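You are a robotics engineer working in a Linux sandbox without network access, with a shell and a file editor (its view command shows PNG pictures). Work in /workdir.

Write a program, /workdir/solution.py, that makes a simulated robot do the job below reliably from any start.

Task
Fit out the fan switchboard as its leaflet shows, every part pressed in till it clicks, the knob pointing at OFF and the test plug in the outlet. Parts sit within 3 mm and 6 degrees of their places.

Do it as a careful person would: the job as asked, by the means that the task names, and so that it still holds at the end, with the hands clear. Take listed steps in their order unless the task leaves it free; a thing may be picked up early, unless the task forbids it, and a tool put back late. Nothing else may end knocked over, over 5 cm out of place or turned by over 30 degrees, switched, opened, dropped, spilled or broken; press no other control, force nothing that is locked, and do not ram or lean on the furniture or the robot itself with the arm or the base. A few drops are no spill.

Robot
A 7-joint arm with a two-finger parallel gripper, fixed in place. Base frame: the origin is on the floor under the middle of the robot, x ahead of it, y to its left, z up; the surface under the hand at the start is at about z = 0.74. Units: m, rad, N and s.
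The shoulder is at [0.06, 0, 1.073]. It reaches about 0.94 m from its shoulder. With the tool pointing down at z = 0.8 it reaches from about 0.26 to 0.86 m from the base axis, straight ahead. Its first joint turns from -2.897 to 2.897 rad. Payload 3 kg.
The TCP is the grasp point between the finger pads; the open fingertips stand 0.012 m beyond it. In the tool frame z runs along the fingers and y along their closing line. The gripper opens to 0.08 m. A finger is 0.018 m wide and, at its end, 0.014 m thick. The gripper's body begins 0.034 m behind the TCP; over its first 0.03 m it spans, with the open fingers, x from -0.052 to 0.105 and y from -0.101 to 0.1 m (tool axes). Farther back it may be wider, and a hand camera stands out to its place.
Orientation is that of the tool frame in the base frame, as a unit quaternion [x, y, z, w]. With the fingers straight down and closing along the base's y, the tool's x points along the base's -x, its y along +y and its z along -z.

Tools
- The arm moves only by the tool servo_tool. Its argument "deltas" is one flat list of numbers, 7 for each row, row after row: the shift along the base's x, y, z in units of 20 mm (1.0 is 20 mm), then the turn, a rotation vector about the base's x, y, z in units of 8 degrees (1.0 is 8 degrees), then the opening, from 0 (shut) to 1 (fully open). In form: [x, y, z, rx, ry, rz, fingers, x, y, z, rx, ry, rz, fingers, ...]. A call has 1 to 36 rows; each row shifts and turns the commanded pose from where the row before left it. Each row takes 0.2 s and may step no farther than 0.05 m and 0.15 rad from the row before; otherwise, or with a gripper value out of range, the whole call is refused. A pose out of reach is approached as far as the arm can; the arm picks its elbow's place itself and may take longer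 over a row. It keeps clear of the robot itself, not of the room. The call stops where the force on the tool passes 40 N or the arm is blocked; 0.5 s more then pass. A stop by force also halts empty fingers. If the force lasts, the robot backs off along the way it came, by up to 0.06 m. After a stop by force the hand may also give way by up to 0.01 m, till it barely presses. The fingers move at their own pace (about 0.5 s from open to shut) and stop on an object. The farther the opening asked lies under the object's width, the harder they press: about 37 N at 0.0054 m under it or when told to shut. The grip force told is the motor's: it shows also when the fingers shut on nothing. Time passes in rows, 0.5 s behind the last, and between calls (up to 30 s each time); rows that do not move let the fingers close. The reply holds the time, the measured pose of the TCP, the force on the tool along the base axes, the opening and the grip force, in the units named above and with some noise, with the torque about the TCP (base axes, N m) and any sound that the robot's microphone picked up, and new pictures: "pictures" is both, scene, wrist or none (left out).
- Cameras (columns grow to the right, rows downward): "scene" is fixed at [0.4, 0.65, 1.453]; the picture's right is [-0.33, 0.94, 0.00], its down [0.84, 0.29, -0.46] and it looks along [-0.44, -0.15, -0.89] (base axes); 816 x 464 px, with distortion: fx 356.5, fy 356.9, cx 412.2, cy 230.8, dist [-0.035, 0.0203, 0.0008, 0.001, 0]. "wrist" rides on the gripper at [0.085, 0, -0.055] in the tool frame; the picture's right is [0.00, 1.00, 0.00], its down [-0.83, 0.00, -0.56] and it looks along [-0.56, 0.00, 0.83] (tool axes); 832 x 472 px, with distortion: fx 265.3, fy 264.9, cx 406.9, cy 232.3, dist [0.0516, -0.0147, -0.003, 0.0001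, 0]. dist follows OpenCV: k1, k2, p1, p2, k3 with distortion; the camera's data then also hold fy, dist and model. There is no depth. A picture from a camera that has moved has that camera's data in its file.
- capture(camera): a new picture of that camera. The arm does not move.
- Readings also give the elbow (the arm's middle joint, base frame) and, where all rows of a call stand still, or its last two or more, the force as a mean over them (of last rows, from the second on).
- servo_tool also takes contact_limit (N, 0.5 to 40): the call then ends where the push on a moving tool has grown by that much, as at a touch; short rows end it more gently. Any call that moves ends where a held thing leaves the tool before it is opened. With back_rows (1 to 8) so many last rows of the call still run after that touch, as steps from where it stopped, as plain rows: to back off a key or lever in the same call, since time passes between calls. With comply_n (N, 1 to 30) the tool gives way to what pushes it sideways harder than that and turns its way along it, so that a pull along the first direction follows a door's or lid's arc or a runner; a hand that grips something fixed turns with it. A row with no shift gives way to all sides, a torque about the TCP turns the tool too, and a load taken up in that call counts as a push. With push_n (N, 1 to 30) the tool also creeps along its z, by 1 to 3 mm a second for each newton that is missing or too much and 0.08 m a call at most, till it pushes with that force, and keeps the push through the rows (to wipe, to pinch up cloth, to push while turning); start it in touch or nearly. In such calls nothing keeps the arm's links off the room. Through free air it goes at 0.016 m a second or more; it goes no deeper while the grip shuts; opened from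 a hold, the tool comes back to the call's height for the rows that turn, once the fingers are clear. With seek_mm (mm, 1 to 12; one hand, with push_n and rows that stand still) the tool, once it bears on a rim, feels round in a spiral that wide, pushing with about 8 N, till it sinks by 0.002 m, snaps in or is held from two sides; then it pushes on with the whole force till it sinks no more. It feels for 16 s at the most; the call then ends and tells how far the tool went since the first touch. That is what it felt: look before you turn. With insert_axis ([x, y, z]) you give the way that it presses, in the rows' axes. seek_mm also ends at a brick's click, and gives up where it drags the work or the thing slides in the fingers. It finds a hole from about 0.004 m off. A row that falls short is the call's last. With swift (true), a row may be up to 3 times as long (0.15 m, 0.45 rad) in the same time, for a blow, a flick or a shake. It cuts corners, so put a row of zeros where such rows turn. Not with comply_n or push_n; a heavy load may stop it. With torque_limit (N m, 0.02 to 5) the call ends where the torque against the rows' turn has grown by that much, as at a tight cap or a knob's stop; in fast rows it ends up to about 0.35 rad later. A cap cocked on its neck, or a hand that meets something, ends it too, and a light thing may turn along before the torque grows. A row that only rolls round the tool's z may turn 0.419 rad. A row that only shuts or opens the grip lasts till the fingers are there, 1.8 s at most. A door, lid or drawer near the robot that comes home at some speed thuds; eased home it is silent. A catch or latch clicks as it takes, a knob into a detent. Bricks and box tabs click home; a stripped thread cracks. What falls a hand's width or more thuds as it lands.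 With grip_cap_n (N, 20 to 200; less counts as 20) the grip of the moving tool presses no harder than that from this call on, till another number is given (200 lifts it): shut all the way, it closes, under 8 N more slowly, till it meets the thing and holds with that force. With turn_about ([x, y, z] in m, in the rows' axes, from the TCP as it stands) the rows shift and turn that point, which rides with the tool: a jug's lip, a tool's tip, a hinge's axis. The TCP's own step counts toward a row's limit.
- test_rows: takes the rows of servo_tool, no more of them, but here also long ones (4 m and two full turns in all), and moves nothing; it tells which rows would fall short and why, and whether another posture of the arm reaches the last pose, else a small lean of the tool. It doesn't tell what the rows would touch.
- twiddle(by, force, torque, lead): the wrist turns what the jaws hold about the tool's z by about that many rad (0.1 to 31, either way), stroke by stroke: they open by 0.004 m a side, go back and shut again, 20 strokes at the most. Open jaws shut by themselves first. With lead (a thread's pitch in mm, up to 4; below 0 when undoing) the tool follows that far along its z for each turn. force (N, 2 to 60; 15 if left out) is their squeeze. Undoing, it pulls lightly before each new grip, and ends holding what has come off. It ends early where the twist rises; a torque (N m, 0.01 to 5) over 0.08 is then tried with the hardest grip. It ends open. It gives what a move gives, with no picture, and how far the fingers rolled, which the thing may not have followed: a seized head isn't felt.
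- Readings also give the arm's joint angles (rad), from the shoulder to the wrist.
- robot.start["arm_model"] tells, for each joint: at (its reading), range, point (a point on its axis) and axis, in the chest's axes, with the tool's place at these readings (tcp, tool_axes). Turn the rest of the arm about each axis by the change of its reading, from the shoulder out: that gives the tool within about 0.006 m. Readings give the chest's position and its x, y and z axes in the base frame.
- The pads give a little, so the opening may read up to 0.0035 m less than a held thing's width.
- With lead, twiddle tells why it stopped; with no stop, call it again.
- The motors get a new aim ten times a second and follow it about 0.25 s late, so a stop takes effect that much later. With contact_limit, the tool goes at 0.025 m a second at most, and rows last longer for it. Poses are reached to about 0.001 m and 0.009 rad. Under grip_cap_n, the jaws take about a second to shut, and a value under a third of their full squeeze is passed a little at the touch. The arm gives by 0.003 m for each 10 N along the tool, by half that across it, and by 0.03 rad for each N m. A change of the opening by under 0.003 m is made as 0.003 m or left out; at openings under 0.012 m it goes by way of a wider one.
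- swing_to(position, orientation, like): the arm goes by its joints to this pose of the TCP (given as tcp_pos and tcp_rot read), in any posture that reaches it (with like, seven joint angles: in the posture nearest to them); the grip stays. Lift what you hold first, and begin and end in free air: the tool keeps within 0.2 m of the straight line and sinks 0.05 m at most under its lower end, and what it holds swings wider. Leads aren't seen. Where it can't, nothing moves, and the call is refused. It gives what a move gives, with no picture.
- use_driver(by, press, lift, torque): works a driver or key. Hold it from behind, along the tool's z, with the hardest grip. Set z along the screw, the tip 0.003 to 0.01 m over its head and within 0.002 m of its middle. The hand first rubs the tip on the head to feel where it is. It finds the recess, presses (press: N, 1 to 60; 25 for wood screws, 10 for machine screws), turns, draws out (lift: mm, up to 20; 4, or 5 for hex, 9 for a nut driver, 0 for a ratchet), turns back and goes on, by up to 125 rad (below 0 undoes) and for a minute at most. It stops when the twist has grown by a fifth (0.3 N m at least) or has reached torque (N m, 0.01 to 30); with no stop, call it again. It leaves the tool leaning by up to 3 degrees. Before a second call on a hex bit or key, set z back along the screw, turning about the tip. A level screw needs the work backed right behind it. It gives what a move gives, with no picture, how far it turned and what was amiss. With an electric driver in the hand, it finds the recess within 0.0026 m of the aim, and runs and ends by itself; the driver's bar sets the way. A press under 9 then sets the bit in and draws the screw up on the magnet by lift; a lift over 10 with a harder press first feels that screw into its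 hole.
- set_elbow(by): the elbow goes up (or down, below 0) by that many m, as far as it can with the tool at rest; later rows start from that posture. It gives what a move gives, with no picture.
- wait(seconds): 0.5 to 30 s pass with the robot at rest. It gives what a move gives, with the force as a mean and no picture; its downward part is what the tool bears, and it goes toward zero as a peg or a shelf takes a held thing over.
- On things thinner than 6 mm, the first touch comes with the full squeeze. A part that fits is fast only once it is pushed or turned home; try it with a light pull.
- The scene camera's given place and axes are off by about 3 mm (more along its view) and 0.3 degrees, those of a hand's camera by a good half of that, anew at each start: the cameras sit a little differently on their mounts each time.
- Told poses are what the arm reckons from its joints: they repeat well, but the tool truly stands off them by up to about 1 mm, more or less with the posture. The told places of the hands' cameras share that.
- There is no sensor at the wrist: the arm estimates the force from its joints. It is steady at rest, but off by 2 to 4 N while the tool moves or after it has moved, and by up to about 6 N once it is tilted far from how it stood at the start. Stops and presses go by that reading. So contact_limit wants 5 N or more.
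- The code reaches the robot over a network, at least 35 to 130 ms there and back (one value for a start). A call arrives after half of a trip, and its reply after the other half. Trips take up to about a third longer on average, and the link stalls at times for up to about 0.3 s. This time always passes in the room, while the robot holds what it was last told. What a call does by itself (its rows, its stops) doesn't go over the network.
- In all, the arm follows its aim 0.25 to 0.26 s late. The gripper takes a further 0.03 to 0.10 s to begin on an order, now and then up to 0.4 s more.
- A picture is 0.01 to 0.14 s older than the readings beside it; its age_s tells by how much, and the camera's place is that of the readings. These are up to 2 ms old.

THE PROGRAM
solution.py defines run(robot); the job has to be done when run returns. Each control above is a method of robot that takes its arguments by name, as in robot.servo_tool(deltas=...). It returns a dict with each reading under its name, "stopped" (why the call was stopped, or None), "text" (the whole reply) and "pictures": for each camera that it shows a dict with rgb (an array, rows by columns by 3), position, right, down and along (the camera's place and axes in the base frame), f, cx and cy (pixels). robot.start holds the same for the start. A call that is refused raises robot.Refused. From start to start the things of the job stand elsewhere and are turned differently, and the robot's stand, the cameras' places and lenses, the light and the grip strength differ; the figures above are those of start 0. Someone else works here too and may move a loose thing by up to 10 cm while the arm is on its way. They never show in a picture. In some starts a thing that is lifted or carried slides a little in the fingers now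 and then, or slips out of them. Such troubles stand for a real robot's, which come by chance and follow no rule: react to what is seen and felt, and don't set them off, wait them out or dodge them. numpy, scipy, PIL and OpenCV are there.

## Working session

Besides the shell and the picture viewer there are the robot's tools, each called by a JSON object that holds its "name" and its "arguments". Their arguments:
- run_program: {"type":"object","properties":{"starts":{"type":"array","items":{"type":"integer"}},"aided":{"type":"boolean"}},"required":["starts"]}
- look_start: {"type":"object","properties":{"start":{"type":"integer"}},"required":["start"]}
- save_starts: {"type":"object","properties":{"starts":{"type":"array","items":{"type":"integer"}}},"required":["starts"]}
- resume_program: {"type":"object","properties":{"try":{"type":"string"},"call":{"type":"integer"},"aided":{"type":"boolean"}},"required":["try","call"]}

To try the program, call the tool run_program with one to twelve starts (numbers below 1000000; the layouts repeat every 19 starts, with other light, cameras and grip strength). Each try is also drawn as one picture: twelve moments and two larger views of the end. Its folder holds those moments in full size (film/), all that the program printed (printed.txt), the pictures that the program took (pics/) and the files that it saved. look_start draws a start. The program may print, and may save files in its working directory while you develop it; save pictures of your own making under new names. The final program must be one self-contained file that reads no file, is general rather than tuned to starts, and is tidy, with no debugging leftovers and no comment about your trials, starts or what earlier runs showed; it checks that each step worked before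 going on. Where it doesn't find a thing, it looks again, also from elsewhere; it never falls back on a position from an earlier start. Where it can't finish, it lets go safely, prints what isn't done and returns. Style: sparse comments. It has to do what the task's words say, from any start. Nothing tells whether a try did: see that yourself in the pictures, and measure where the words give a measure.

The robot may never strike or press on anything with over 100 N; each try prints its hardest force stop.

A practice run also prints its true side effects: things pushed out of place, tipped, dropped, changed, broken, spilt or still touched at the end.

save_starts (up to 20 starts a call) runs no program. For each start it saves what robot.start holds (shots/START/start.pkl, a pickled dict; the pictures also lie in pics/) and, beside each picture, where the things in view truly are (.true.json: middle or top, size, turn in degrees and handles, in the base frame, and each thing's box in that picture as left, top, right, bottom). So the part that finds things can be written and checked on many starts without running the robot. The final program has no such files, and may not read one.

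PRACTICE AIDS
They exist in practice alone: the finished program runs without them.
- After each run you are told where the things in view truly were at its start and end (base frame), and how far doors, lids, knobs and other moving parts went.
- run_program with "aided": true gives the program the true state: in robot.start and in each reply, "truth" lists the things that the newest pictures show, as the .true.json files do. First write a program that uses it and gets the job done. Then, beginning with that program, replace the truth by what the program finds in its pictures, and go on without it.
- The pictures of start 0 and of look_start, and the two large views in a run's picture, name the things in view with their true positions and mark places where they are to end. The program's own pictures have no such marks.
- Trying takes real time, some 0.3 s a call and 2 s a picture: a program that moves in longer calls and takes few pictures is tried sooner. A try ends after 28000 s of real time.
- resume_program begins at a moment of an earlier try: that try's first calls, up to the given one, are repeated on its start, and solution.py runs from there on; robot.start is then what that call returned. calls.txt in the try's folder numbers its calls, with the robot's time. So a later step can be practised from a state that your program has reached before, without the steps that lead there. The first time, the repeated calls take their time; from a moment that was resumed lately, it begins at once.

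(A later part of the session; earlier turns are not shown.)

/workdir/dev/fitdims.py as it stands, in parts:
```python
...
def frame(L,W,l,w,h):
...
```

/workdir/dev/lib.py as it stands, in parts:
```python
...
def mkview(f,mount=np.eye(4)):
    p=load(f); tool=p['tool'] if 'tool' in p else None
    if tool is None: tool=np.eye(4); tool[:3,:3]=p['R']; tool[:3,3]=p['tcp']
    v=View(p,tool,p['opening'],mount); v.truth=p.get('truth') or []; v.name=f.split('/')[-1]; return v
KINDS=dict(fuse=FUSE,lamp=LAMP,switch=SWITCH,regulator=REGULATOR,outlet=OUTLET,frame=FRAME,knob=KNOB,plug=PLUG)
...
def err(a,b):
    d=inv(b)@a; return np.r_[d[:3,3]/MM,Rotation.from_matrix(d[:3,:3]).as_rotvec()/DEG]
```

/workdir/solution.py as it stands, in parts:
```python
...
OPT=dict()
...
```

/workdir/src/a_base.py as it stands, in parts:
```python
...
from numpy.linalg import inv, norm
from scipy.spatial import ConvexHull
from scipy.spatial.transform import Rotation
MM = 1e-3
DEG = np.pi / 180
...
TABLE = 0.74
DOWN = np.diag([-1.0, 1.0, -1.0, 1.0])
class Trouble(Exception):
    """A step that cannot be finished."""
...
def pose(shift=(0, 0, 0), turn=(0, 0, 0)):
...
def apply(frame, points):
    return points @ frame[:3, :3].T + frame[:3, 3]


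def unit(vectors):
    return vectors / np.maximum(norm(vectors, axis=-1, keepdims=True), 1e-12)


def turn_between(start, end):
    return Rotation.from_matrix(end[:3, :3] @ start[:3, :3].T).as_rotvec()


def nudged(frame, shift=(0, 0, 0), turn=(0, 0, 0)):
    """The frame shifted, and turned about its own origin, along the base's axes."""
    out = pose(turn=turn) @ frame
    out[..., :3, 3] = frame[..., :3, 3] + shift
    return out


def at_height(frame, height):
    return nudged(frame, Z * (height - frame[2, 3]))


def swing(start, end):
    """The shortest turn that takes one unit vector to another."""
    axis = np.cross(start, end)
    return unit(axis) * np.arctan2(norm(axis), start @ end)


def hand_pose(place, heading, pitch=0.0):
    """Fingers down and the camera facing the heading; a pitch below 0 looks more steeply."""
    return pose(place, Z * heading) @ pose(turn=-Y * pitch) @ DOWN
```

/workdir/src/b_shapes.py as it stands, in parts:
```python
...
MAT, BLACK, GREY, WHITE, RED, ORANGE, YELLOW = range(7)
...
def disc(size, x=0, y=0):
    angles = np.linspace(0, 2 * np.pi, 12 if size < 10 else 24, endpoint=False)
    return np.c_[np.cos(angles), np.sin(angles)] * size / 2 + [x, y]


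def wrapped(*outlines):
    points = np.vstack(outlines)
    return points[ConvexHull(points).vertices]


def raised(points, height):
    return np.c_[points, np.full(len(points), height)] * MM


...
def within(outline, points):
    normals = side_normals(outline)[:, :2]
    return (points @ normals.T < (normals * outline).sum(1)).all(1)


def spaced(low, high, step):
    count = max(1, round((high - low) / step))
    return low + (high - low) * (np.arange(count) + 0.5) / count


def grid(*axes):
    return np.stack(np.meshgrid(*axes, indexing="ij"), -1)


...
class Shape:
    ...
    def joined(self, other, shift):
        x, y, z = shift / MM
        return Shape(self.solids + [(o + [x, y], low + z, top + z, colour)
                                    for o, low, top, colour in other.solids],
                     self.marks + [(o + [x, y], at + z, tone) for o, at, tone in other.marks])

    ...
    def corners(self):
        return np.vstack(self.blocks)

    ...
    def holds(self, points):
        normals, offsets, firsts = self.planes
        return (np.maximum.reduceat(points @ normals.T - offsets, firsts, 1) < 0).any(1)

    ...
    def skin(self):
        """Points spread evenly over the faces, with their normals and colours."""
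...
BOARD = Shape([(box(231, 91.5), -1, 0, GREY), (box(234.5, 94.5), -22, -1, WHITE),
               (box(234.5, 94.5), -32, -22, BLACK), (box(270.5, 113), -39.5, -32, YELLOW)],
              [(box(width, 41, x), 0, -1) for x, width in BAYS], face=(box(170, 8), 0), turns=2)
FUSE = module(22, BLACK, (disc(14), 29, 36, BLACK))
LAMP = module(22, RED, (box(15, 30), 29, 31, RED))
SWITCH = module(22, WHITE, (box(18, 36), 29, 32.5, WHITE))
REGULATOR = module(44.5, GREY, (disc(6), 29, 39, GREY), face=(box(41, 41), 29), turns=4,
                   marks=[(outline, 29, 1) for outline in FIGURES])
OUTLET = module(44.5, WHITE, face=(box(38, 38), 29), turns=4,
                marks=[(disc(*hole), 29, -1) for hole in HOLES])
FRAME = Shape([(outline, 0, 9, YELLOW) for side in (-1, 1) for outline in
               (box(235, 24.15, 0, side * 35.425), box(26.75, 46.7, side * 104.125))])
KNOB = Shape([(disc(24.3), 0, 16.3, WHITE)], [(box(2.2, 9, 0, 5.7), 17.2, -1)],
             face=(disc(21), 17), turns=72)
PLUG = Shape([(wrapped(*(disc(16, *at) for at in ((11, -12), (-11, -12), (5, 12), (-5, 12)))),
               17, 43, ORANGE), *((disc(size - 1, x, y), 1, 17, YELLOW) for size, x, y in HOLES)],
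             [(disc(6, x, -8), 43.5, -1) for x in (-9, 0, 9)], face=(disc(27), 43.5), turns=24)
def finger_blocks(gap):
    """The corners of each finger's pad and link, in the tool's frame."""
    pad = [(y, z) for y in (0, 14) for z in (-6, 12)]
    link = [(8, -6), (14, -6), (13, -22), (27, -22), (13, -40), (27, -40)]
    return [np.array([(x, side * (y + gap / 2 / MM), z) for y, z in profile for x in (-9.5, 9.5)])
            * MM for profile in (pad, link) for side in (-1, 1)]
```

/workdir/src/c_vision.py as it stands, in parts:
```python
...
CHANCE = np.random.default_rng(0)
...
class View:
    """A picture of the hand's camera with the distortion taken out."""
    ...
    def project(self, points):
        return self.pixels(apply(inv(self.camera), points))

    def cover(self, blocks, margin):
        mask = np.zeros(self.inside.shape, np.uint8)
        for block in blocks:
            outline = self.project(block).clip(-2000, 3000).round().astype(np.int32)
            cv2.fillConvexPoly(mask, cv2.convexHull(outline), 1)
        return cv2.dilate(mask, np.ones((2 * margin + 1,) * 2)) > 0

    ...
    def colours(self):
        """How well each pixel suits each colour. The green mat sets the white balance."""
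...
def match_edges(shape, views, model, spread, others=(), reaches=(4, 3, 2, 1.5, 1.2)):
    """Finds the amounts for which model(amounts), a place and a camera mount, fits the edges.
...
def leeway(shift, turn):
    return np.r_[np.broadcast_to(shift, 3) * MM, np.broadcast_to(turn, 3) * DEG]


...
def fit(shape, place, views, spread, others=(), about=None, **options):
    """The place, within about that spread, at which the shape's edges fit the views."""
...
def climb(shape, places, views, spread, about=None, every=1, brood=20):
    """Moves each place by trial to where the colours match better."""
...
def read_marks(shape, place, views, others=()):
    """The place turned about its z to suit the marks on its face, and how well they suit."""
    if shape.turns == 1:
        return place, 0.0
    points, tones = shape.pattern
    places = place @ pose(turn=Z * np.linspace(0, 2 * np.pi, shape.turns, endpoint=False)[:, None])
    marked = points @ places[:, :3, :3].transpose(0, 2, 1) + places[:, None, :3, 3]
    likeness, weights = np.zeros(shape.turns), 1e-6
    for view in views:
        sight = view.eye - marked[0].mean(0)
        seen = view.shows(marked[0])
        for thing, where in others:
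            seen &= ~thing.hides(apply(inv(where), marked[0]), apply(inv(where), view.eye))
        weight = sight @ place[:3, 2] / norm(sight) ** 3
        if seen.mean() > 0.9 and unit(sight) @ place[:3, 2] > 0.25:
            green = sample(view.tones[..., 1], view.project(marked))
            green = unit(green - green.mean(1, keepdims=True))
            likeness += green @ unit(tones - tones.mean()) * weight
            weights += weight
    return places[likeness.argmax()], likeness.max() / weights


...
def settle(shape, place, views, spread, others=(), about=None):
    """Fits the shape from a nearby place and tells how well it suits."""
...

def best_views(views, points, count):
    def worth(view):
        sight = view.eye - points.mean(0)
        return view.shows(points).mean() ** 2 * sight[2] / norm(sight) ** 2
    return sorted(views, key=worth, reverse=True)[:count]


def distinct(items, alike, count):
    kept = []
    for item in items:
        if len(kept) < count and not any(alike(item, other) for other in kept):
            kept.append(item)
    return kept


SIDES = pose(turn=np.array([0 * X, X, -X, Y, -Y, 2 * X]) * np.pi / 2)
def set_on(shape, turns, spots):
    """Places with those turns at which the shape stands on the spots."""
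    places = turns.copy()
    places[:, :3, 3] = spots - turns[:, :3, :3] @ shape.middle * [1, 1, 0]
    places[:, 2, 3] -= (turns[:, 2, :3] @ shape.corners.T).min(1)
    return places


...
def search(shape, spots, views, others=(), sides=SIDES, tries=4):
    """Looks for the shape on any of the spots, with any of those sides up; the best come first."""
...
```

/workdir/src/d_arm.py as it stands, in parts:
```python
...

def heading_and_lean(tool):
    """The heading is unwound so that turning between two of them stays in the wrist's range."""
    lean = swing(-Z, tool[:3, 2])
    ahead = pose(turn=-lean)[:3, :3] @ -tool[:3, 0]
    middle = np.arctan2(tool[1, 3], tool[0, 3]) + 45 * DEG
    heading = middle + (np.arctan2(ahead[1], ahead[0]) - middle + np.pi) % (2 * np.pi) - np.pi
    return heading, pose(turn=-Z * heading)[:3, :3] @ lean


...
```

View /workdir/v/a.png

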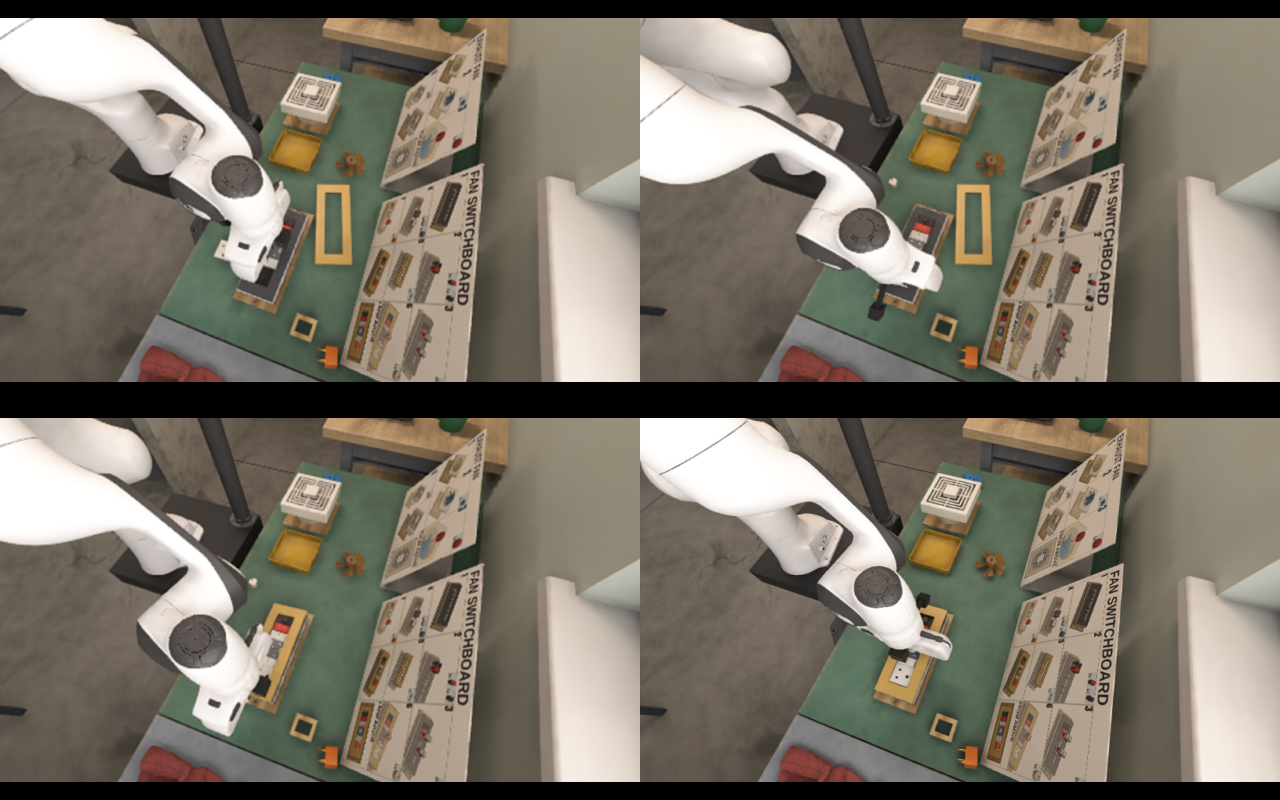

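```bash
cd /workdir && python3 - <<'E'
import re
s=open('src/d_arm.py').read()
s=s[:s.index('def heading_and_lean')]+'''def swing_from_upright(tool):
    axis = np.cross(-Z, tool[..., :3, 2])
    return unit(axis) * lean(tool)[..., None]


def lean(tool):
    return np.arccos(np.clip(-tool[..., 2, 2], -1, 1))


def wrist_middle(tool):
    return np.arctan2(tool[..., 1, 3], tool[..., 0, 3]) + 42 * DEG


def wrist_turn(tool):
    """How far the wrist is turned from the middle of its range."""
    ahead = -(pose(turn=-swing_from_upright(tool)) @ tool)[..., :2, 0]
    heading = np.arctan2(ahead[..., 1], ahead[..., 0])
    return (heading - wrist_middle(tool) + np.pi) % (2 * np.pi) - np.pi


def heading_and_tilt(tool):
    """The heading is unwound so that turning between two of them stays in the wrist's range."""
    heading = wrist_middle(tool) + wrist_turn(tool)
    return heading, apply(pose(turn=-Z * heading), swing_from_upright(tool))


def way_between(start, end, step=0.035, twist=0.14):
    (h0, t0), (h1, t1) = heading_and_tilt(start), heading_and_tilt(end)
    shift, turn = end[:3, 3] - start[:3, 3], turn_between(start, end)
    direct = norm(turn) < 0.1
    angle = norm(turn) if direct else abs(h1 - h0) + norm(t1 - t0)
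    count = int(max(1, np.ceil(norm(shift) / step), np.ceil(angle / twist)))
    shares = np.arange(1, count + 1)[:, None] / count
    if direct:
        return nudged(start, shift * shares, turn * shares)
    return (pose(start[:3, 3] + shift * shares, Z * (h0 + (h1 - h0) * shares))
            @ pose(turn=t0 + (t1 - t0) * shares) @ DOWN)


def way_through(stops, **steps):
    """Poses from the first stop to the last; each stop comes twice, so as not to be cut off."""
    way = [stops[0]]
    for stop in stops[1:]:
        if not np.allclose(way[-1], stop, atol=1e-5):
            way += [*way_between(way[-1], stop, **steps), stop]
    return np.array(way[:-1] if len(way) > 1 else way * 2)


class Arm:
    def __init__(self, robot):
        self.robot = robot
        self.state = robot.start
        self.gap = self.opening
        self.clicks = 0

    @property
    def tool(self):
        return pose(self.state["tcp_pos"], Rotation.from_quat(self.state["tcp_rot"]).as_rotvec())

    @property
    def opening(self):
        return self.state["opening"]

    @property
    def push(self):
        return self.state["ft_force"][2]

    def rows(self, way):
        return [float(value) for start, end in zip(way, way[1:]) for value in (
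            *(end[:3, 3] - start[:3, 3]) / 0.02, *turn_between(start, end) / (8 * DEG),
            min(self.gap / 0.08, 1))]

    def follow(self, way, **options):
        """Runs through the poses and tells whether nothing stopped it."""
        for first in range(0, len(way) - 1, 36):
            self.state = self.robot.servo_tool(deltas=self.rows(way[first:first + 37]), **options)
            self.clicks += any(line.startswith("heard") and ("snap" in line or "click" in line)
                               for line in self.state["text"].splitlines())
            if self.state["stopped"]:
                return False
        return True

    def move(self, *stops, step=0.035, **options):
        return self.follow(way_through([self.tool, *stops], step=step), **options)

    def shift(self, by, **options):
        return self.move(nudged(self.tool, by), **options)

    def stay(self, **options):
        return self.follow([self.tool] * 3, **options)

    def steer(self, goal, near=0.25 * MM, tries=4):
        """Works off what the joints' friction leaves of the way to the goal."""
        for _ in range(tries):
            miss = max(norm(goal[:3, 3] - self.tool[:3, 3]), 0.1 * norm(turn_between(self.tool, goal)))
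            if miss < near or not self.move(goal):
                break

    def set_gap(self, gap):
        self.gap = gap
        self.follow([self.tool] * 2)

    def reaches(self, *stops):
        way = [self.tool]
        for stop in stops:
            way += list(way_between(way[-1], stop, step=0.4, twist=0.7))
        return "fall short" not in self.robot.test_rows(deltas=self.rows(way))["text"]
'''
open('src/d_arm.py','w').write(s)
s=open('src/a_base.py').read()
a=s.index('def swing('); b=s.index('def hand_pose')
s=s[:a]+s[b:]
s=s.replace('''    out = pose(turn=turn) @ frame
    out[..., :3, 3] = frame[..., :3, 3] + shift
    return out''','''    return pose(frame[..., :3, 3] + shift, turn) @ pose(-frame[..., :3, 3]) @ frame''')
s=s.replace('''def at_height(frame, height):''','''def apply_each(frames, points):
    return points @ frames[..., :3, :3].swapaxes(-1, -2) + frames[..., None, :3, 3]


def at_height(frame, height):''')
s=s.replace('from scipy.spatial import ConvexHull','from scipy.ndimage import median_filter\nfrom scipy.spatial import ConvexHull')
open('src/a_base.py','w').write(s.rstrip('\n')+'\n')
s=open('src/c_vision.py').read()
s=s.replace("marked = points @ places[:, :3, :3].transpose(0, 2, 1) + places[:, None, :3, 3]","marked = apply_each(places, points)")
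s=s.replace('''def best_views(''','''def track(shape, place, views, spread, others=(), about=None):
    """Finds the shape again where it may have shifted by a few times the spread."""
    found = settle(shape, place, views, spread, others, about)
    for start in climb(shape, np.array([place] * 3), views, 1.5 * spread, about):
        other = settle(shape, start, views, spread, others, about)
        if other.merit > found.merit + 0.03:
            found = other
    return found


def best_views(''')
open('src/c_vision.py','w').write(s)
E
cat > src/e_parts.py <<'E'


# ---------------------------------------------------------------- parts

GRIP = np.dtype([("tool", float, (4, 4)), ("width", float), ("gap", float), ("cost", float),
                 ("seats", bool)])


def grips_round(point, heading, width, depths, seats=False, cost=0.0):
    """Grips from all round a closing line, with the tips going those depths beyond the point."""
    return [(hand_pose(np.array(point) * MM, (heading + side) * DEG, pitch * DEG)
             @ pose(Z * (depth - 12) * MM), width * MM, (width + slack) * MM,
             cost + 0.12 * (depths[0] - depth) + 0.05 * (13 - slack), seats and pitch == 0)
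            for side, pitch, depth, slack in product((0, 180), range(0, 360, 15), depths, (13, 7))]


@dataclass(eq=False)
class Part:
    """The seat is in the board's frame; the part first meets the board a stroke above it.

    It can be pressed at the points (x, y, z, finger gap), and rights itself from its tilt."""
    name: str
    shape: Shape
    seat: np.ndarray
    stroke: float
    grips: np.ndarray
    press_points: list
    reversible: bool = False
    tilt: float = 18 * DEG
    place: np.ndarray = None
    home: bool = False

    def likenesses(self, place):
        return place @ pose(turn=Z * np.pi * np.arange(1 + self.reversible)[:, None])


def parts_in_order():
    def part(name, shape, x, z, stroke, grips, press_points, **details):
        return Part(name, shape, pose(np.array([x, 0, z]) * MM), stroke * MM,
                    np.array(grips, GRIP).view(np.recarray), np.array(press_points) * MM, **details)

    def module_part(name, shape, x):
        width = np.ptp(shape.corners[:, 0]) / MM
        grips = (grips_round((0, 0, 25), 0, 45, (4,), seats=True)
                 + grips_round((0, 0, 25), 0, 45, (-1,), cost=0.6)
                 + grips_round((0, 0, 25), 90, width, (4, -1)))
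        return part(name, shape, x, -18, 18, grips, [(0, 0, 29, 38)], reversible=width < 30)

    frame_grips = grips_round((104.1, 0, 7), 90, 26.75, (2.5,), seats=True)
    for x, y in product((0, -60, 60), (-35.4, 35.4)):
        frame_grips += grips_round((x, y, 7), 0, 24.15, (2.5,), seats=x == 0, cost=abs(x) / 100)
    knob_grips = [grip for heading in range(0, 180, 15)
                  for grip in grips_round((0, 0, 10), heading, 24, (4,), seats=True)]
    plug_grips = (grips_round((0, 0, 30), 0, 40, (9, 3), seats=True)
                  + grips_round((0, -10, 30), 90, 38, (9, 3)))
    return [module_part("fuse", FUSE, -78.75), module_part("lamp", LAMP, -56.25),
            module_part("first switch", SWITCH, -33.75), module_part("second switch", SWITCH, 33.75),
            module_part("regulator", REGULATOR, 0), module_part("outlet", OUTLET, 67.5),
            part("cover frame", FRAME, 0, 0, 11, frame_grips,
                 [(x, 0, 9, 60) for x in (0, -70, 70)], reversible=True),
            part("knob", KNOB, 0, 11, 10, knob_grips, [(0, 0, 17, 0)]),
            part("test plug", PLUG, 67.5, -6, 17, plug_grips, [(0, 0, 43, 0)], tilt=9 * DEG)]
E
cat > src/f_bench.py <<'E'


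# ---------------------------------------------------------------- the bench

CELL = 2 * MM
CELL_X, CELL_Y = np.arange(-0.42, 0.46, CELL), np.arange(-0.40, 0.46, CELL)
MARGINS = np.float32([0, 2, 4, 6, 8, 10, 14, 20]) * MM
LEAFLET_SLOPE = 2.0


def cell_of(points):
    return (np.rint((points[..., :2] - [CELL_X[0], CELL_Y[0]]) / CELL).astype(np.int32)
            .clip(0, [len(CELL_X) - 1, len(CELL_Y) - 1]))


def hand_lumps():
    """Lumps (x, y, z, half size, side on which it moves with the opening) that fill the hand."""
    finger = [(x, y, 12) for x in (-9, -3, 3, 9) for y in (0, 5, 10, 14)]
    finger += [(x, y, z) for x in (-9, 0, 9) for y, z in ((0, 3), (14, 3), (14, -6), (21, -14),
                                                          (27, -22))]
    body = [(x, y, -40) for x in np.linspace(-46, 46, 8) for y in np.linspace(-95, 95, 15)]
    body += [(x, y, z) for x in (-46, 46) for y in np.linspace(-95, 95, 7) for z in (-60, -85)]
    camera = [(x, y, z) for x in (60, 73, 86, 99) for y in (-24, -8, 8, 24) for z in (-40, -75)]
    return np.array([(x * MM, side * y * MM, z * MM, 0, side) for x, y, z in finger for side in (-1, 1)]
                    + [(*np.multiply(point, MM), 8 * MM, 0) for point in body + camera])


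HAND = hand_lumps()


class Relief:
    """Heights over the bench, for telling how much room there is round a point."""

    def __init__(self, frame, heights):
        self.to_bench = inv(frame)
        self.widened = np.dstack([cv2.dilate(np.float32(heights), cv2.getStructuringElement(
            cv2.MORPH_ELLIPSE, (2 * round(margin / CELL) + 1,) * 2)) for margin in MARGINS])

    def room(self, points):
        points = apply(self.to_bench, points)
        cells = cell_of(points)
        above = np.float32(points[..., 2:]) - self.widened[cells[..., 0], cells[..., 1]]
        return np.minimum(above, MARGINS).max(-1)

    def hand_room(self, tools, gaps):
        fingers = (tools[:, :3, 1] * np.reshape(gaps, (-1, 1)) / 2)[:, None] * HAND[:, 4:]
        room = (self.room(apply_each(tools, HAND[:, :3]) + fingers) - HAND[:, 3]).min(1)
        along = tools[:, :3, 2]
        inward = -tools[:, :3, 3] * [1, 1, 0]
        inward = unit(inward - along * (inward * along).sum(1, keepdims=True))
        wrist = tools[:, :3, 3] - 0.21 * along + 0.088 * inward
        under_wrist = wrist[:, None] + raised(np.vstack([disc(9), disc(110)]), -65)
        return np.minimum(room, self.room(under_wrist).min(1))


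class Bench:
    """Where things are. Its frame lies on the mat under the board, with y away from the robot."""

    def __init__(self, board, parts):
        self.board, self.parts = board, parts
        self.frame = board @ pose(Z * BOARD.corners[:, 2].min(),
                                  Z * np.pi * (board[:3, 1] @ board[:3, 3] < 0))
        self.floor = apply(self.frame, grid(CELL_X, CELL_Y, [0.0])[:, :, 0])
        self.mat = np.ones(self.floor.shape[:2], bool)
        self.leaflets, self.clutter = np.zeros((2, *self.mat.shape))

    @property
    def assembly(self):
        shape = BOARD
        for part in self.parts:
            if part.home:
                shape = shape.joined(part.shape, part.seat[:3, 3])
        return shape

    def things(self, but=None):
        return [(self.assembly, self.board)] + [
            (part.shape, part.place) for part in self.parts
            if part is not but and not part.home and part.place is not None]

    def heights(self, things):
        heights = np.zeros(self.mat.shape, np.float32)
        blocks = [apply(inv(self.frame) @ place, block) for shape, place in things
                  for block in shape.blocks]
        for block in sorted(blocks, key=lambda block: block[:, 2].max()):
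            cv2.fillConvexPoly(heights, cv2.convexHull(cell_of(block)[:, ::-1].copy()),
                               block[:, 2].max())
        return heights

    def reliefs(self, but=None):
        """What is known to be in the way, and that together with what only may be."""
        known = np.maximum(self.heights(self.things(but)), self.leaflets)
        return Relief(self.frame, known), Relief(self.frame, np.maximum(known, self.clutter))

    def outline_mat(self, views):
        green = sum(view.colours[(*view.cells(view.project(self.floor)), MAT)] > 0.5
                    for view in views)
        green = cv2.morphologyEx(np.uint8(green > 0), cv2.MORPH_OPEN, np.ones((5, 5)))
        self.mat = cv2.fillConvexPoly(0 * green, cv2.convexHull(cv2.findNonZero(green)), 1) > 0

    def map_the_rest(self, views):
        """Finds the leaflets and other things by where they hide the mat."""
        things = self.things()
        levels = np.arange(0, 40, 6) * MM
        points = self.floor + Z * levels[:, None, None, None]
        green, strange = np.zeros((2, *points.shape[:-1]), int)
        for view in views:
            cells = view.cells(view.project(points))
            mat = view.colours[..., MAT] > 0.5
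            known = view.cover([apply(place, block) for shape, place in things
                                for block in shape.blocks], 3)
            green += mat[cells]
            strange += (view.usable & ~mat & ~known)[cells]
        filled = np.cumprod((green == 0) & (strange >= 2), axis=0).sum(0)
        clutter = cv2.morphologyEx(np.float32(filled * 5.5 * MM), cv2.MORPH_OPEN, np.ones((3, 3)))
        self.clutter = np.where(self.mat, clutter, levels[-1])

        bare = np.uint8((green[0] > strange[0]) | (self.heights(things) > 0))
        _, patches, sizes, _ = cv2.connectedComponentsWithStats(
            cv2.morphologyEx(bare, cv2.MORPH_OPEN, np.ones((3, 3))))
        ends = np.where(patches == 1 + sizes[1:, cv2.CC_STAT_AREA].argmax(), CELL_Y, -1).max(1)
        seen = ends > 0.1
        foot = median_filter(np.interp(CELL_X, CELL_X[seen], ends[seen]), 75, mode="reflect")
        self.leaflets = (LEAFLET_SLOPE * (CELL_Y - foot[:, None] + 3 * MM)).clip(0, 0.27)
        self.leaflets[:3] = np.maximum(self.leaflets[:3], 0.15)

    def spots(self, on_board):
        """Places where a loose part may stand."""
        heights = self.heights(self.things()[:1])[::3, ::3]
        chosen = heights > 0.03 if on_board else self.mat[::3, ::3] & (heights < 0.03)
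        return (self.floor[::3, ::3] + Z * heights[..., None])[chosen]

    def free_spots(self, part, count):
        taken = (self.heights(self.things(part)) + self.leaflets + self.clutter) > 0
        room = cv2.distanceTransform(np.uint8(~taken), cv2.DIST_L2, 5) * CELL
        awkward = (0.3 * (abs(norm(self.floor[..., :2], axis=-1) - 0.53) - 0.12).clip(0)
                   + 0.3 * (CELL_Y - 0.08).clip(0)
                   + 0.03 * norm(self.floor - self.frame[:3, 3], axis=-1))
        merit = (room.clip(0, part.shape.radius + 0.03) - awkward)[::2, ::2].ravel()
        spots = self.floor[::2, ::2].reshape(-1, 3)[np.argsort(-merit)[:3000]]
        return distinct(spots, lambda a, b: norm(a - b) < 0.06, count)
E
cat > src/g_plan.py <<'E'


# ---------------------------------------------------------------- planning

HOVER = 0.045
REGRASP_COST = 2.5


def wrist_costs(tools):
    turn = np.abs(wrist_turn(tools))
    return np.where(turn < 170 * DEG, (turn / (170 * DEG)) ** 6 + (lean(tools) / (40 * DEG)) ** 2,
                    np.inf)


def grip_costs(reliefs, tools, grips):
    """How awkward each grip is with the tool at those poses."""
    costs = grips.cost + wrist_costs(tools)
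    costs[(lean(tools) > 63 * DEG) | (np.abs(tools[:, 2, 1]) > 0.36)] = np.inf
    open_ = np.isfinite(costs)
    room, likely_room = (relief.hand_room(tools[open_], grips.gap[open_]) for relief in reliefs)
    costs[open_] += np.where(room > 1.9 * MM, 5 * np.exp(-room.clip(0) / (2 * MM)), np.inf)
    costs[open_] += ((np.minimum(room, 4 * MM) - likely_room) / (3 * MM)).clip(0)
    return costs


def setting_down(part, rest, held):
    """Tool poses that leave the part at rest; it is let go tilted where that spares the hand."""
    tools = rest @ held
    excess = (lean(tools) - 20 * DEG).clip(0, part.tilt)
    tools = nudged(tools, turn=-unit(swing_from_upright(tools)) * excess[:, None])
    lowest = apply_each(tools @ inv(held), part.shape.corners)[..., 2].min(1)
    return nudged(tools, Z * (apply(rest, part.shape.corners)[:, 2].min() - lowest[:, None]))


def resting_places(bench, part, relief):
    sides = SIDES[:1] if part.shape is FRAME else SIDES
    turns = pose(turn=Z * np.arange(12)[:, None] * 30 * DEG)[:, None] @ sides
    turns = (pose(-bench.frame[:3, 3]) @ bench.frame @ turns).reshape(-1, 4, 4)
    rests = np.vstack([set_on(part.shape, turns, spot) for spot in bench.free_spots(part, 3)])
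    room = relief.room(apply_each(rests, part.shape.skin[0]) + Z * 0.01).min(1)
    return rests[room > 5 * MM]


def plan_move(bench, arm, part):
    """Chooses a grip, and a rest to set the part down at where it must be taken again first.

    Returns the part's place as it is to be thought of, the grip, and the rest or None."""
    reliefs, grips = bench.reliefs(but=part), part.grips
    places = part.likenesses(part.place)
    picking = np.array([grip_costs(reliefs, place @ grips.tool, grips) for place in places])
    ends = bench.board @ part.seat @ grips.tool
    seating = np.where(grips.seats, wrist_costs(ends), np.inf)
    rests, ends, onward = [None], [ends], [seating]

    if (picking + seating).min() > REGRASP_COST + 1:
        options = resting_places(bench, part, reliefs[1])
        releases = [setting_down(part, rest, grips.tool) for rest in options]
        leaving = np.array([grip_costs(reliefs, tools, grips) for tools in releases])
        taking = np.array([np.min([grip_costs(reliefs, place @ grips.tool, grips)
                                   for place in [rest]], axis=0) for rest in options])
        still_to_go = seating
        for _ in range(3 * bool(len(options))):
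            by_rest = REGRASP_COST + leaving + (taking + still_to_go).min(1, keepdims=True)
            still_to_go = np.minimum(seating, by_rest.min(0))
        if len(options):
            rests, ends, onward = rests + list(options), ends + releases, onward + list(by_rest)

    totals = picking[:, None] + np.array(onward)
    for _ in range(20):
        which, where, how = np.unravel_index(totals.argmin(), totals.shape)
        if np.isinf(totals.min()):
            break
        grasp, end = places[which] @ grips.tool[how], ends[where][how]
        fetch = nudged(grasp, Z * HOVER), grasp, nudged(grasp, Z * HOVER)
        if arm.reaches(*fetch, nudged(end, Z * HOVER), end):
            return places[which], grips[how], rests[where]
        alike = norm(grips.tool[:, :3, :3] - grips.tool[how, :3, :3], axis=(1, 2)) < 0.01
        if arm.reaches(*fetch):
            totals[:, where, alike] = np.inf
        else:
            totals[which, :, alike] = np.inf
    raise Trouble(f"the hand finds no way to take the {part.name}")


def plan_route(bench, start, goal, gap, load):
    """Stops that take the hand, and the points of its load, up, across and down to the goal."""
    relief = bench.reliefs()[1]
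    away = bench.frame[:3, 1]
    for lift, limit in sorted(product(np.arange(0, 0.16, 0.012), (0.3, 0.12, 0.06, 0, -0.06)),
                              key=lambda option: option[0] - 0.15 * option[1]):
        first, last = (at_height(end, max(start[2, 3], goal[2, 3]) + lift) for end in (start, goal))
        across = [first, *(nudged(end, -away * max(away @ (end - bench.frame)[:3, 3] - limit, 0))
                           for end in (first, last)), last]
        way = way_through(across, step=0.008, twist=0.05)
        room = min(relief.hand_room(way, gap).min(), relief.room(apply_each(way, load)).min())
        if room > 9 * MM:
            break
    return [*across, goal]
E
cat > src/h_job.py <<'E'


# ---------------------------------------------------------------- the job

CAMERA = np.array([0.085, 0, -0.055])
# The camera's place over the bench in mm, and the hand's heading and pitch in degrees.
LOOKOUTS = ((0, -40, 270, 90, -28), (-200, -60, 230, 25, -12), (-120, -170, 220, 75, -10),
            (140, -170, 220, 110, -10), (200, 20, 220, 180, -12), (190, 130, 230, 200, -12),
            (-100, 100, 240, 180, -20))
FOUND = 0.95
ATTEMPTS = 10


def overlaps(shape, place, things):
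    return any(other.holds(apply(inv(where) @ place, shape.skin[0] - 3 * MM * shape.skin[1])).mean()
               > 0.08 for other, where in things)


def misfit(part, place, goal):
    """The sideways shift, the height, the tilt and the turn of the part against a goal."""
    gap = max(inv(goal) @ part.likenesses(place), key=lambda gap: gap[0, 0])
    turn = Rotation.from_matrix(gap[:3, :3]).as_rotvec()
    return norm(gap[:2, 3]), gap[2, 3], norm(turn[:2]), abs(turn[2])


class Job:
    def __init__(self, robot):
        self.arm = Arm(robot)
        self.parts = parts_in_order()
        self.bench = None
        self.mount = np.eye(4)
        self.surveys = 0
        self.held = self.hold = self.way_back = None

    # ------------------------------------------------------------ moving and looking

    def go(self, goal):
        load = np.zeros((1, 3))
        if self.held:
            load = apply(inv(self.hold), np.vstack([self.held.shape.skin[0], self.held.shape.corners]))
        if not self.arm.move(*plan_route(self.bench, self.arm.tool, goal, self.arm.gap, load)):
            raise Trouble("the arm was stopped on its way")
        self.arm.steer(goal, near=3 * MM, tries=2)

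    def look(self):
        self.arm.stay(pictures="wrist")
        return View(self.arm.state["pictures"]["wrist"], self.arm.tool, self.arm.opening, self.mount)

    def find_board(self):
        """Looks down from above, to both sides if need be, until the board is seen."""
        self.arm.gap = 0.08
        start = self.arm.tool
        spots = grid(spaced(-0.9, 0.9, 0.008), spaced(-0.9, 0.9, 0.008), [TABLE]).reshape(-1, 3)
        spots = spots[np.abs(norm(spots[:, :2], axis=1) - 0.58) < 0.3]
        for aside in (0, -25, 25, -50, 50):
            heading = np.arctan2(start[1, 3], start[0, 3]) + aside * DEG
            self.arm.move(at_height(self.arm.tool, 1.05), hand_pose(
                (0.5 * np.cos(heading), 0.5 * np.sin(heading), 1.05), heading, -30 * DEG))
            view = self.look()
            green = view.colours[(*view.cells(view.project(spots)), MAT)] > 0.5
            if green.sum() > 100:
                on_mat = spots[within(wrapped(spots[green, :2]), spots[:, :2])]
                board = search(BOARD, on_mat, [view], sides=SIDES[:1], tries=3)[0]
                if board.merit > 0.8:
                    self.bench = Bench(board.place, self.parts)
                    return
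        raise Trouble("the switchboard is not to be seen")

    def walk_round(self):
        views = []
        for lookout in LOOKOUTS:
            x, y, z, heading, pitch = lookout + CHANCE.uniform(-1, 1, 5) * (
                [25, 15, 10, 12, 4] if self.surveys else 0)
            hand = hand_pose((0, 0, 0), heading * DEG, pitch * DEG)
            for share in (1, 0.75, 0.5):
                eye = np.array([x * share, y * share, z]) * MM
                goal = self.bench.frame @ nudged(hand, eye - apply(hand, CAMERA))
                if self.arm.reaches(goal):
                    self.go(goal)
                    views.append(self.look())
                    break
        return views

    def calibrate(self, views):
        """Fits the board, either way round, together with how the camera sits on its mount."""
        shape, spread = self.bench.assembly, np.r_[leeway(3, [0.3, 0.3, 2]), leeway(2, 0.3)]
        spots = self.bench.floor[::4, ::4].reshape(-1, 3)
        spots = spots[norm(spots - self.bench.frame[:3, 3], axis=1) < 0.12]
        seen = search(BOARD, spots, views, sides=SIDES[:1], tries=1)[0].place
        fits = []
        for start in (self.bench.board, seen, seen @ pose(turn=Z * np.pi)):
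            def model(amounts, start=start):
                return (start @ pose(amounts[:3], amounts[3:6]), pose(amounts[6:9], amounts[9:]))
            amounts, agreement = match_edges(shape, views, model, spread, reaches=(6, 4, 3, 2, 1.5, 1.2))
            fits.append((agreement, *model(amounts)))
        agreement, board, mount = max(fits, key=lambda found: found[0])
        if agreement < 0.3:
            raise Trouble("the switchboard cannot be made out")
        self.bench, self.mount = Bench(board, self.parts), mount
        for view in views:
            view.mount = mount

    def find_parts(self, views):
        """Gives each loose part the best sighting that no other thing accounts for."""
        loose = [part for part in self.parts if not part.home]
        for part in loose:
            part.place = None
        for on_board in (False, False, True):
            things, spots = self.bench.things(), self.bench.spots(on_board)
            for shape, place in things[1:]:
                spots = spots[norm(spots - apply(place, shape.middle), axis=1) > 0.025]
            shapes = distinct([part.shape for part in loose if part.place is None],
                              lambda a, b: a is b, len(loose))
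            sightings = [(shape, sighting) for shape in shapes for sighting in search(
                shape, spots, views, things, SIDES[:1] if shape is FRAME else SIDES)]
            sightings.sort(key=lambda pair: -pair[1].merit - 10 * pair[0].radius)
            for shape, sighting in sightings:
                wanted = [part for part in loose if part.shape is shape and part.place is None]
                if wanted and sighting.merit > FOUND + 0.15 and not overlaps(
                        shape, sighting.place, self.bench.things()):
                    wanted[0].place = sighting.place

    def survey(self):
        self.arm.gap = 0.08
        views = self.walk_round()
        self.surveys += 1
        self.calibrate(views)
        self.bench.outline_mat(views)
        self.find_parts(views)
        self.bench.map_the_rest(views)

    def look_again(self, part, spread):
        """Puts right the part's place from where the hand is, or forgets it if it isn't there."""
        sighting = track(part.shape, part.place, [self.look()], spread, self.bench.things(part))
        part.place = sighting.place if sighting.merit > FOUND else None
        if part.place is None:
            raise Trouble(f"the {part.name} is not where it was")

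    def look_in_hand(self):
        view = self.look()
        self.check_hold()
        sighting = track(self.held.shape, view.tool @ inv(self.hold), [view],
                         leeway([2.5, 0.5, 2.5], [1, 5, 1.5]), about=view.tool)
        if sighting.merit < FOUND:
            raise Trouble(f"the {self.held.name} cannot be made out in the fingers")
        self.hold = inv(sighting.place) @ view.tool
        return view

    # ------------------------------------------------------------ handling

    def check_hold(self):
        if self.arm.opening < 0.012:
            raise Trouble(f"the {self.held.name} has left the fingers")

    def take(self, part):
        """Picks the part up; returns where it is to be set down, or None for its seat."""
        for _ in range(3):
            part.place, grip, rest = plan_move(self.bench, self.arm, part)
            planned = part.place
            self.arm.gap = grip.gap
            self.go(nudged(planned @ grip.tool, Z * HOVER))
            self.look_again(part, leeway([3, 3, 1], [2, 2, 4]))
            shift, height, tilt, turn = misfit(part, part.place, planned)
            if max(shift, abs(height)) < 3 * MM and max(tilt, turn) < 6 * DEG:
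                break
        grasp = part.place @ grip.tool
        self.arm.steer(nudged(grasp, Z * HOVER), near=0.6 * MM)
        if not self.arm.move(grasp, contact_limit=8):
            self.bench.note_bump(self.arm.tool, grip.gap)
            raise Trouble(f"the fingers met something on the way to the {part.name}")
        self.arm.steer(grasp, near=0.5 * MM, tries=2)
        self.arm.set_gap(0)
        self.held, self.hold, self.way_back = part, inv(part.place) @ self.arm.tool, self.arm.tool
        self.grip, part.place = grip, None
        if not -4 * MM < self.arm.opening - grip.width < 2 * MM:
            raise Trouble(f"the fingers did not get hold of the {part.name}")
        self.arm.shift(Z * HOVER, step=0.015)
        self.check_hold()
        return rest

    def let_go(self, slack=8 * MM):
        if self.arm.opening > 0.012:
            self.held.place = self.arm.tool @ inv(self.hold)
        self.held = None
        self.arm.set_gap(self.arm.opening + slack)
        self.arm.shift(Z * HOVER, step=0.015)

    def lower_and_let_go(self, release):
        self.arm.move(nudged(release, -Z * MM), contact_limit=6)
        self.let_go()

    def set_down(self, rest):
        self.go(nudged(setting_down(self.held, rest, self.hold[None])[0], Z * 0.025))
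        self.look_in_hand()
        self.lower_and_let_go(setting_down(self.held, rest, self.hold[None])[0])

    def line_up(self, part, height):
        """Brings the held part that high over its seat, going by one picture of both."""
        view = self.look_in_hand()
        board, agreement = fit(self.bench.assembly, self.bench.board, [view],
                               leeway([1, 1, 0.5], [0.1, 0.1, 0.3]),
                               [(part.shape, view.tool @ inv(self.hold))])
        if agreement < 0.3:
            raise Trouble("the switchboard is not where it was")
        seated = board @ part.seat @ self.hold
        if lean(seated) > 14 * DEG:
            raise Trouble(f"the {part.name} has turned in the fingers")
        self.arm.steer(nudged(seated, Z * (self.arm.tool - seated)[2, 3]))
        self.arm.steer(nudged(seated, Z * height))
        return seated

    def push_home(self, part, seated_height):
        """Pushes down step by step until it clicks or the push is firm; tells if it clicked."""
        clicks = self.arm.clicks
        for _ in range(12):
            if self.arm.clicks > clicks or self.arm.push > 29:
                break
            if not self.arm.follow([self.arm.tool, nudged(self.arm.tool, -Z * 2.5 * MM)]):
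                break
        if self.arm.push > 3:
            self.arm.shift(Z * self.arm.push / 2700)
        return self.arm.clicks > clicks

    def insert(self, part):
        self.go(nudged(self.bench.board @ part.seat @ self.hold, Z * (part.stroke + 0.02)))
        clicks = self.arm.clicks
        for _ in range(3):
            seated = self.line_up(part, part.stroke + 2.5 * MM)
            if part.shape is FRAME:
                seated = self.line_up(part, part.stroke + 1.5 * MM)
                self.arm.move(nudged(seated, Z * 7.5 * MM), contact_limit=6)
                break
            self.arm.stay(push_n=26, seek_mm=3, insert_axis=[0, 0, -1])
            self.check_hold()
            if (self.arm.tool - seated)[2, 3] < part.stroke - 3 * MM:
                if self.arm.clicks == clicks:
                    self.push_home(part, seated[2, 3])
                break
            self.arm.shift(Z * 0.018)
        else:
            raise Trouble(f"the {part.name} does not go in")
        self.let_go(slack=5 * MM)
        self.inspect(part, self.arm.clicks > clicks)

    def press(self, part):
        clicked = False
        for x, y, z, gap in part.press_points:
            touch = self.bench.board @ part.seat @ hand_pose((x, y, z + 0.012), np.pi)
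            self.arm.gap = gap
            self.go(nudged(touch, Z * (part.stroke + 0.015)))
            self.arm.steer(nudged(touch, Z * (part.stroke + 0.015)), near=0.5 * MM)
            clicks = self.arm.clicks
            self.arm.move(nudged(touch, -Z * 3 * MM), contact_limit=8)
            clicked = self.arm.clicks > clicks or self.push_home(part, touch[2, 3])
            self.arm.shift(Z * HOVER)
            if clicked:
                break
        part.place = self.bench.board @ part.seat if clicked else part.place
        self.arm.set_gap(0.07)
        self.inspect(part, clicked)

    def inspect(self, part, clicked):
        self.look_again(part, leeway([1, 1, 3], [2, 2, 2]))
        shift, height, tilt, turn = misfit(part, part.place, self.bench.board @ part.seat)
        part.home = clicked and max(shift, abs(height)) < 2.5 * MM and max(tilt, turn) < 5 * DEG

    def is_started(self, part):
        shift, height, tilt, turn = misfit(part, part.place, self.bench.board @ part.seat)
        limit = 1.5 * DEG if part.shape is FRAME else 5 * DEG
        return shift < 2.5 * MM and height < part.stroke - 2 * MM and max(tilt, turn) < limit

    # ------------------------------------------------------------ the steps

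    def advance(self, part):
        if part.place is None:
            self.survey()
            if part.place is None:
                raise Trouble(f"the {part.name} is not to be seen")
        if self.is_started(part):
            self.press(part)
        elif (rest := self.take(part)) is None:
            self.insert(part)
        else:
            self.set_down(rest)

    def free_hand(self):
        """Puts back what the hand still holds, and lifts the hand."""
        if self.held and self.arm.opening > 0.012:
            self.arm.move(*plan_route(self.bench, self.arm.tool, nudged(self.way_back, Z * 0.02),
                                      self.arm.gap, apply(inv(self.hold), self.held.shape.corners)))
            self.lower_and_let_go(self.way_back)
        elif self.held:
            self.held = None
        if self.arm.tool[2, 3] < TABLE + 0.1:
            self.arm.shift(Z * HOVER)

    def install(self, part):
        reason = f"the {part.name} did not click home"
        for _ in range(ATTEMPTS):
            try:
                self.advance(part)
            except Trouble as trouble:
                reason = trouble
                self.free_hand()
            if part.home:
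                return
        raise Trouble(reason)

    def work(self):
        self.find_board()
        for part in self.parts:
            self.install(part)

    def withdraw(self):
        self.free_hand()
        self.arm.move(at_height(self.arm.tool, max(self.arm.tool[2, 3], TABLE + 0.22)))


def run(robot):
    job = Job(robot)
    try:
        job.work()
    except (Trouble, robot.Refused) as trouble:
        print(f"Stopped: {trouble}.")
    job.withdraw()
    left = [part.name for part in job.parts if not part.home]
    print(f"Not fitted: {', '.join(left)}." if left else "All parts have clicked home.")
E
python3 - <<'E'
s=open('/workdir/src/f_bench.py').read()
s=s.replace('''    def spots(self, on_board):''','''    def note_bump(self, tool, gap):
        """Marks the room under the fingertips as taken."""
        for pad in finger_blocks(gap)[:2]:
            pad = apply(inv(self.frame) @ tool, pad)
            under = cv2.fillConvexPoly(0 * self.clutter, cv2.convexHull(cell_of(pad)[:, ::-1].copy()),
                                       pad[:, 2].min())
            self.clutter = np.maximum(self.clutter, under)

    def spots(self, on_board):''')
open('/workdir/src/f_bench.py','w').write(s)
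E
cat > dev/hooks.py <<'E'
# ---- dev hooks
import pickle, time, traceback
np.set_printoptions(precision=1, suppress=True, linewidth=200)
_LOG = open('log.txt', 'w')
_J = {}
def _t(): return _J['job'].arm.state.get('t', 0) if 'job' in _J else 0
def log(*a, show=False):
    s = f'{_t():6.1f} ' + ' '.join(str(x) for x in a)
    _LOG.write(s + '\n'); _LOG.flush()
    if show: print(s)
def _e(a, b):
    d = inv(b) @ a; return np.r_[d[:3, 3] / MM, Rotation.from_matrix(d[:3, :3]).as_rotvec() / DEG]
def _b(p):
    j = _J['job']
    return None if p is None else _e(p, j.bench.board) if j.bench else p[:3, 3]
_N = dict(calls=0, views=0)
_init = Job.__init__
def _i(self, robot):
    _init(self, robot); _J['job'] = self
    for p in self.parts[:OPT.get('SKIP', 0)]: p.home = True
Job.__init__ = _i
_follow = Arm.follow
def _f(self, way, **o):
    r = _follow(self, way, **o); _N['calls'] += -(-(len(way) - 1) // 36)
    extra = [l for l in self.state['text'].splitlines() if l.startswith(('heard', 'stopped', 'the tool went'))]
    log(f"   #{_N['calls']} n{len(way)-1}", o or '', _b(self.tool), 'miss', _e(self.tool, way[-1]), 'F', self.state['ft_force'], f'op {self.opening*1000:.1f}', extra or '')
    return r
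Arm.follow = _f
_reach = Arm.reaches
def _r(self, *s):
    r = _reach(self, *s); _N['calls'] += 1
    if not r: log('   no reach', _b(s[-1]))
    return r
Arm.reaches = _r
_look = Job.look
def _l(self):
    v = _look(self); _N['views'] += 1
    p = dict(self.arm.state['pictures']['wrist']); p['tool'] = v.tool; p['opening'] = self.arm.opening; p['truth'] = self.arm.state.get('truth'); p['mount'] = self.mount
    if self.bench: p['board'] = self.bench.board
    p['parts'] = [(q.name, q.place, q.home) for q in self.parts]; p['held'] = self.held and (self.held.name, self.hold)
    pickle.dump(p, open(f"v{_N['views']:03d}.pkl", 'wb')); log('  view', _N['views'])
    return v
Job.look = _l
_track = track
def track(shape, place, views, spread, others=(), about=None):
    s = _track(shape, place, views, spread, others, about)
    log('  track', _b(s.place), 'moved', _e(s.place, place), f'e{s.edges:.2f} c{s.colour:.2f} m{s.marks:.2f}')
    return s
_plan = plan_move
def plan_move(bench, arm, part):
    t0 = time.process_time(); r = _plan(bench, arm, part)
    log(' plan', part.name, 'grip', _e(r[1].tool, DOWN), f'gap {r[1].gap*1000:.0f}', 'rest', _b(r[2]), f'{time.process_time()-t0:.1f}s')
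    return r
def _wrap(name, after=None):
    f = getattr(Job, name)
    def g(self, *a, **k):
        log(name, *[x.name for x in a if isinstance(x, Part)], f"(call {_N['calls']})")
        try: r = f(self, *a, **k)
        except Trouble as t:
            if name == 'advance': log('TROUBLE', t, show=True)
            raise
        if after: after(self, *a)
        return r
    setattr(Job, name, g)
def _sv(self):
    log(' board', self.bench.board[:3, 3] * 1000, 'mount', _e(self.mount, np.eye(4)))
    for p in self.parts:
        if not p.home: log('  ', p.name, _b(p.place))
    h = np.maximum(self.bench.heights(self.bench.things()), self.bench.leaflets)
    im = np.dstack([self.bench.clutter * 5000, h * 3000, self.bench.mat * 60]).clip(0, 255).astype(np.uint8)
    cv2.imwrite(f'map{self.surveys}.png', np.rot90(im))
_wrap('survey', _sv)
for _n in ('advance', 'take', 'insert', 'set_down', 'press', 'free_hand', 'line_up', 'push_home'): _wrap(_n)
_wrap('inspect', lambda self, part, c: log(' home' if part.home else ' NOT HOME', part.name, 'click' if c else 'no click', _e(part.place, self.bench.board @ part.seat)))
_run = run
def run(robot):
    try: _run(robot)
    except Exception:
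        log(traceback.format_exc(), show=True)
    log('end', _N, show=True)
E
cat > dev/tplan.py <<'E'
from lib import *
class FakeArm:
    def reaches(self,*s): return True
class Rb: start=dict(opening=.08)
lab=load('label.pkl'); ims=[]
for n in map(int,sys.argv[1:]):
    B,E,things=lab[n]; t0=time.time()
    vs=[mkview(f'../data/{n}/{k}.pkl') for k in ['s1','s2','s3','s4','s5','s6','plug0']]
    j=Job(Rb); j.bench=Bench(B@pose([.004,-.003,0],[0,0,.01]),j.parts)
    j.calibrate(vs); j.bench.outline_mat(vs); j.find_parts(vs); j.bench.map_the_rest(vs)
    b=j.bench
    print(n,'board',err(b.board,B).round(1),'mount',err(j.mount,E).round(1),f'{time.time()-t0:.0f}s')
    pickle.dump((b.board,j.mount,[p.place for p in j.parts],b.mat,b.leaflets,b.clutter),open(f'/tmp/bench{n}.pkl','wb'))
    h=np.maximum(b.heights(b.things()),b.leaflets)
    ims.append(np.rot90(np.dstack([b.clutter*5000,h*3000,b.mat*60]).clip(0,255).astype(np.uint8)))
    cv2.imwrite(f'/tmp/map{n}.png',ims[-1])
    for p in j.parts:
        if p.place is None: print('  MISSING',p.name); continue
        tr=[P for k,P in things if KINDS[k] is p.shape]
        e=min((err(q,P) for P in tr for q in p.likenesses(p.place)),key=norm,default=np.zeros(6))
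        if norm(e)>3: print('  OFF',p.name,e.round(1))
E
cd dev && export OMP_NUM_THREADS=1 && python3 tplan.py 0 1
```

```text
0 board [-0.  -0.   0.3 -0.  -0.2 -0.1] mount [ 0.7 -0.3 -0.1 -0.1 -0.1  0. ] 32s
1 board [-0.   0.   0.4  0.  -0.1  0. ] mount [ 0.  -0.  -0.4 -0.  -0.  -0. ] 30s
```

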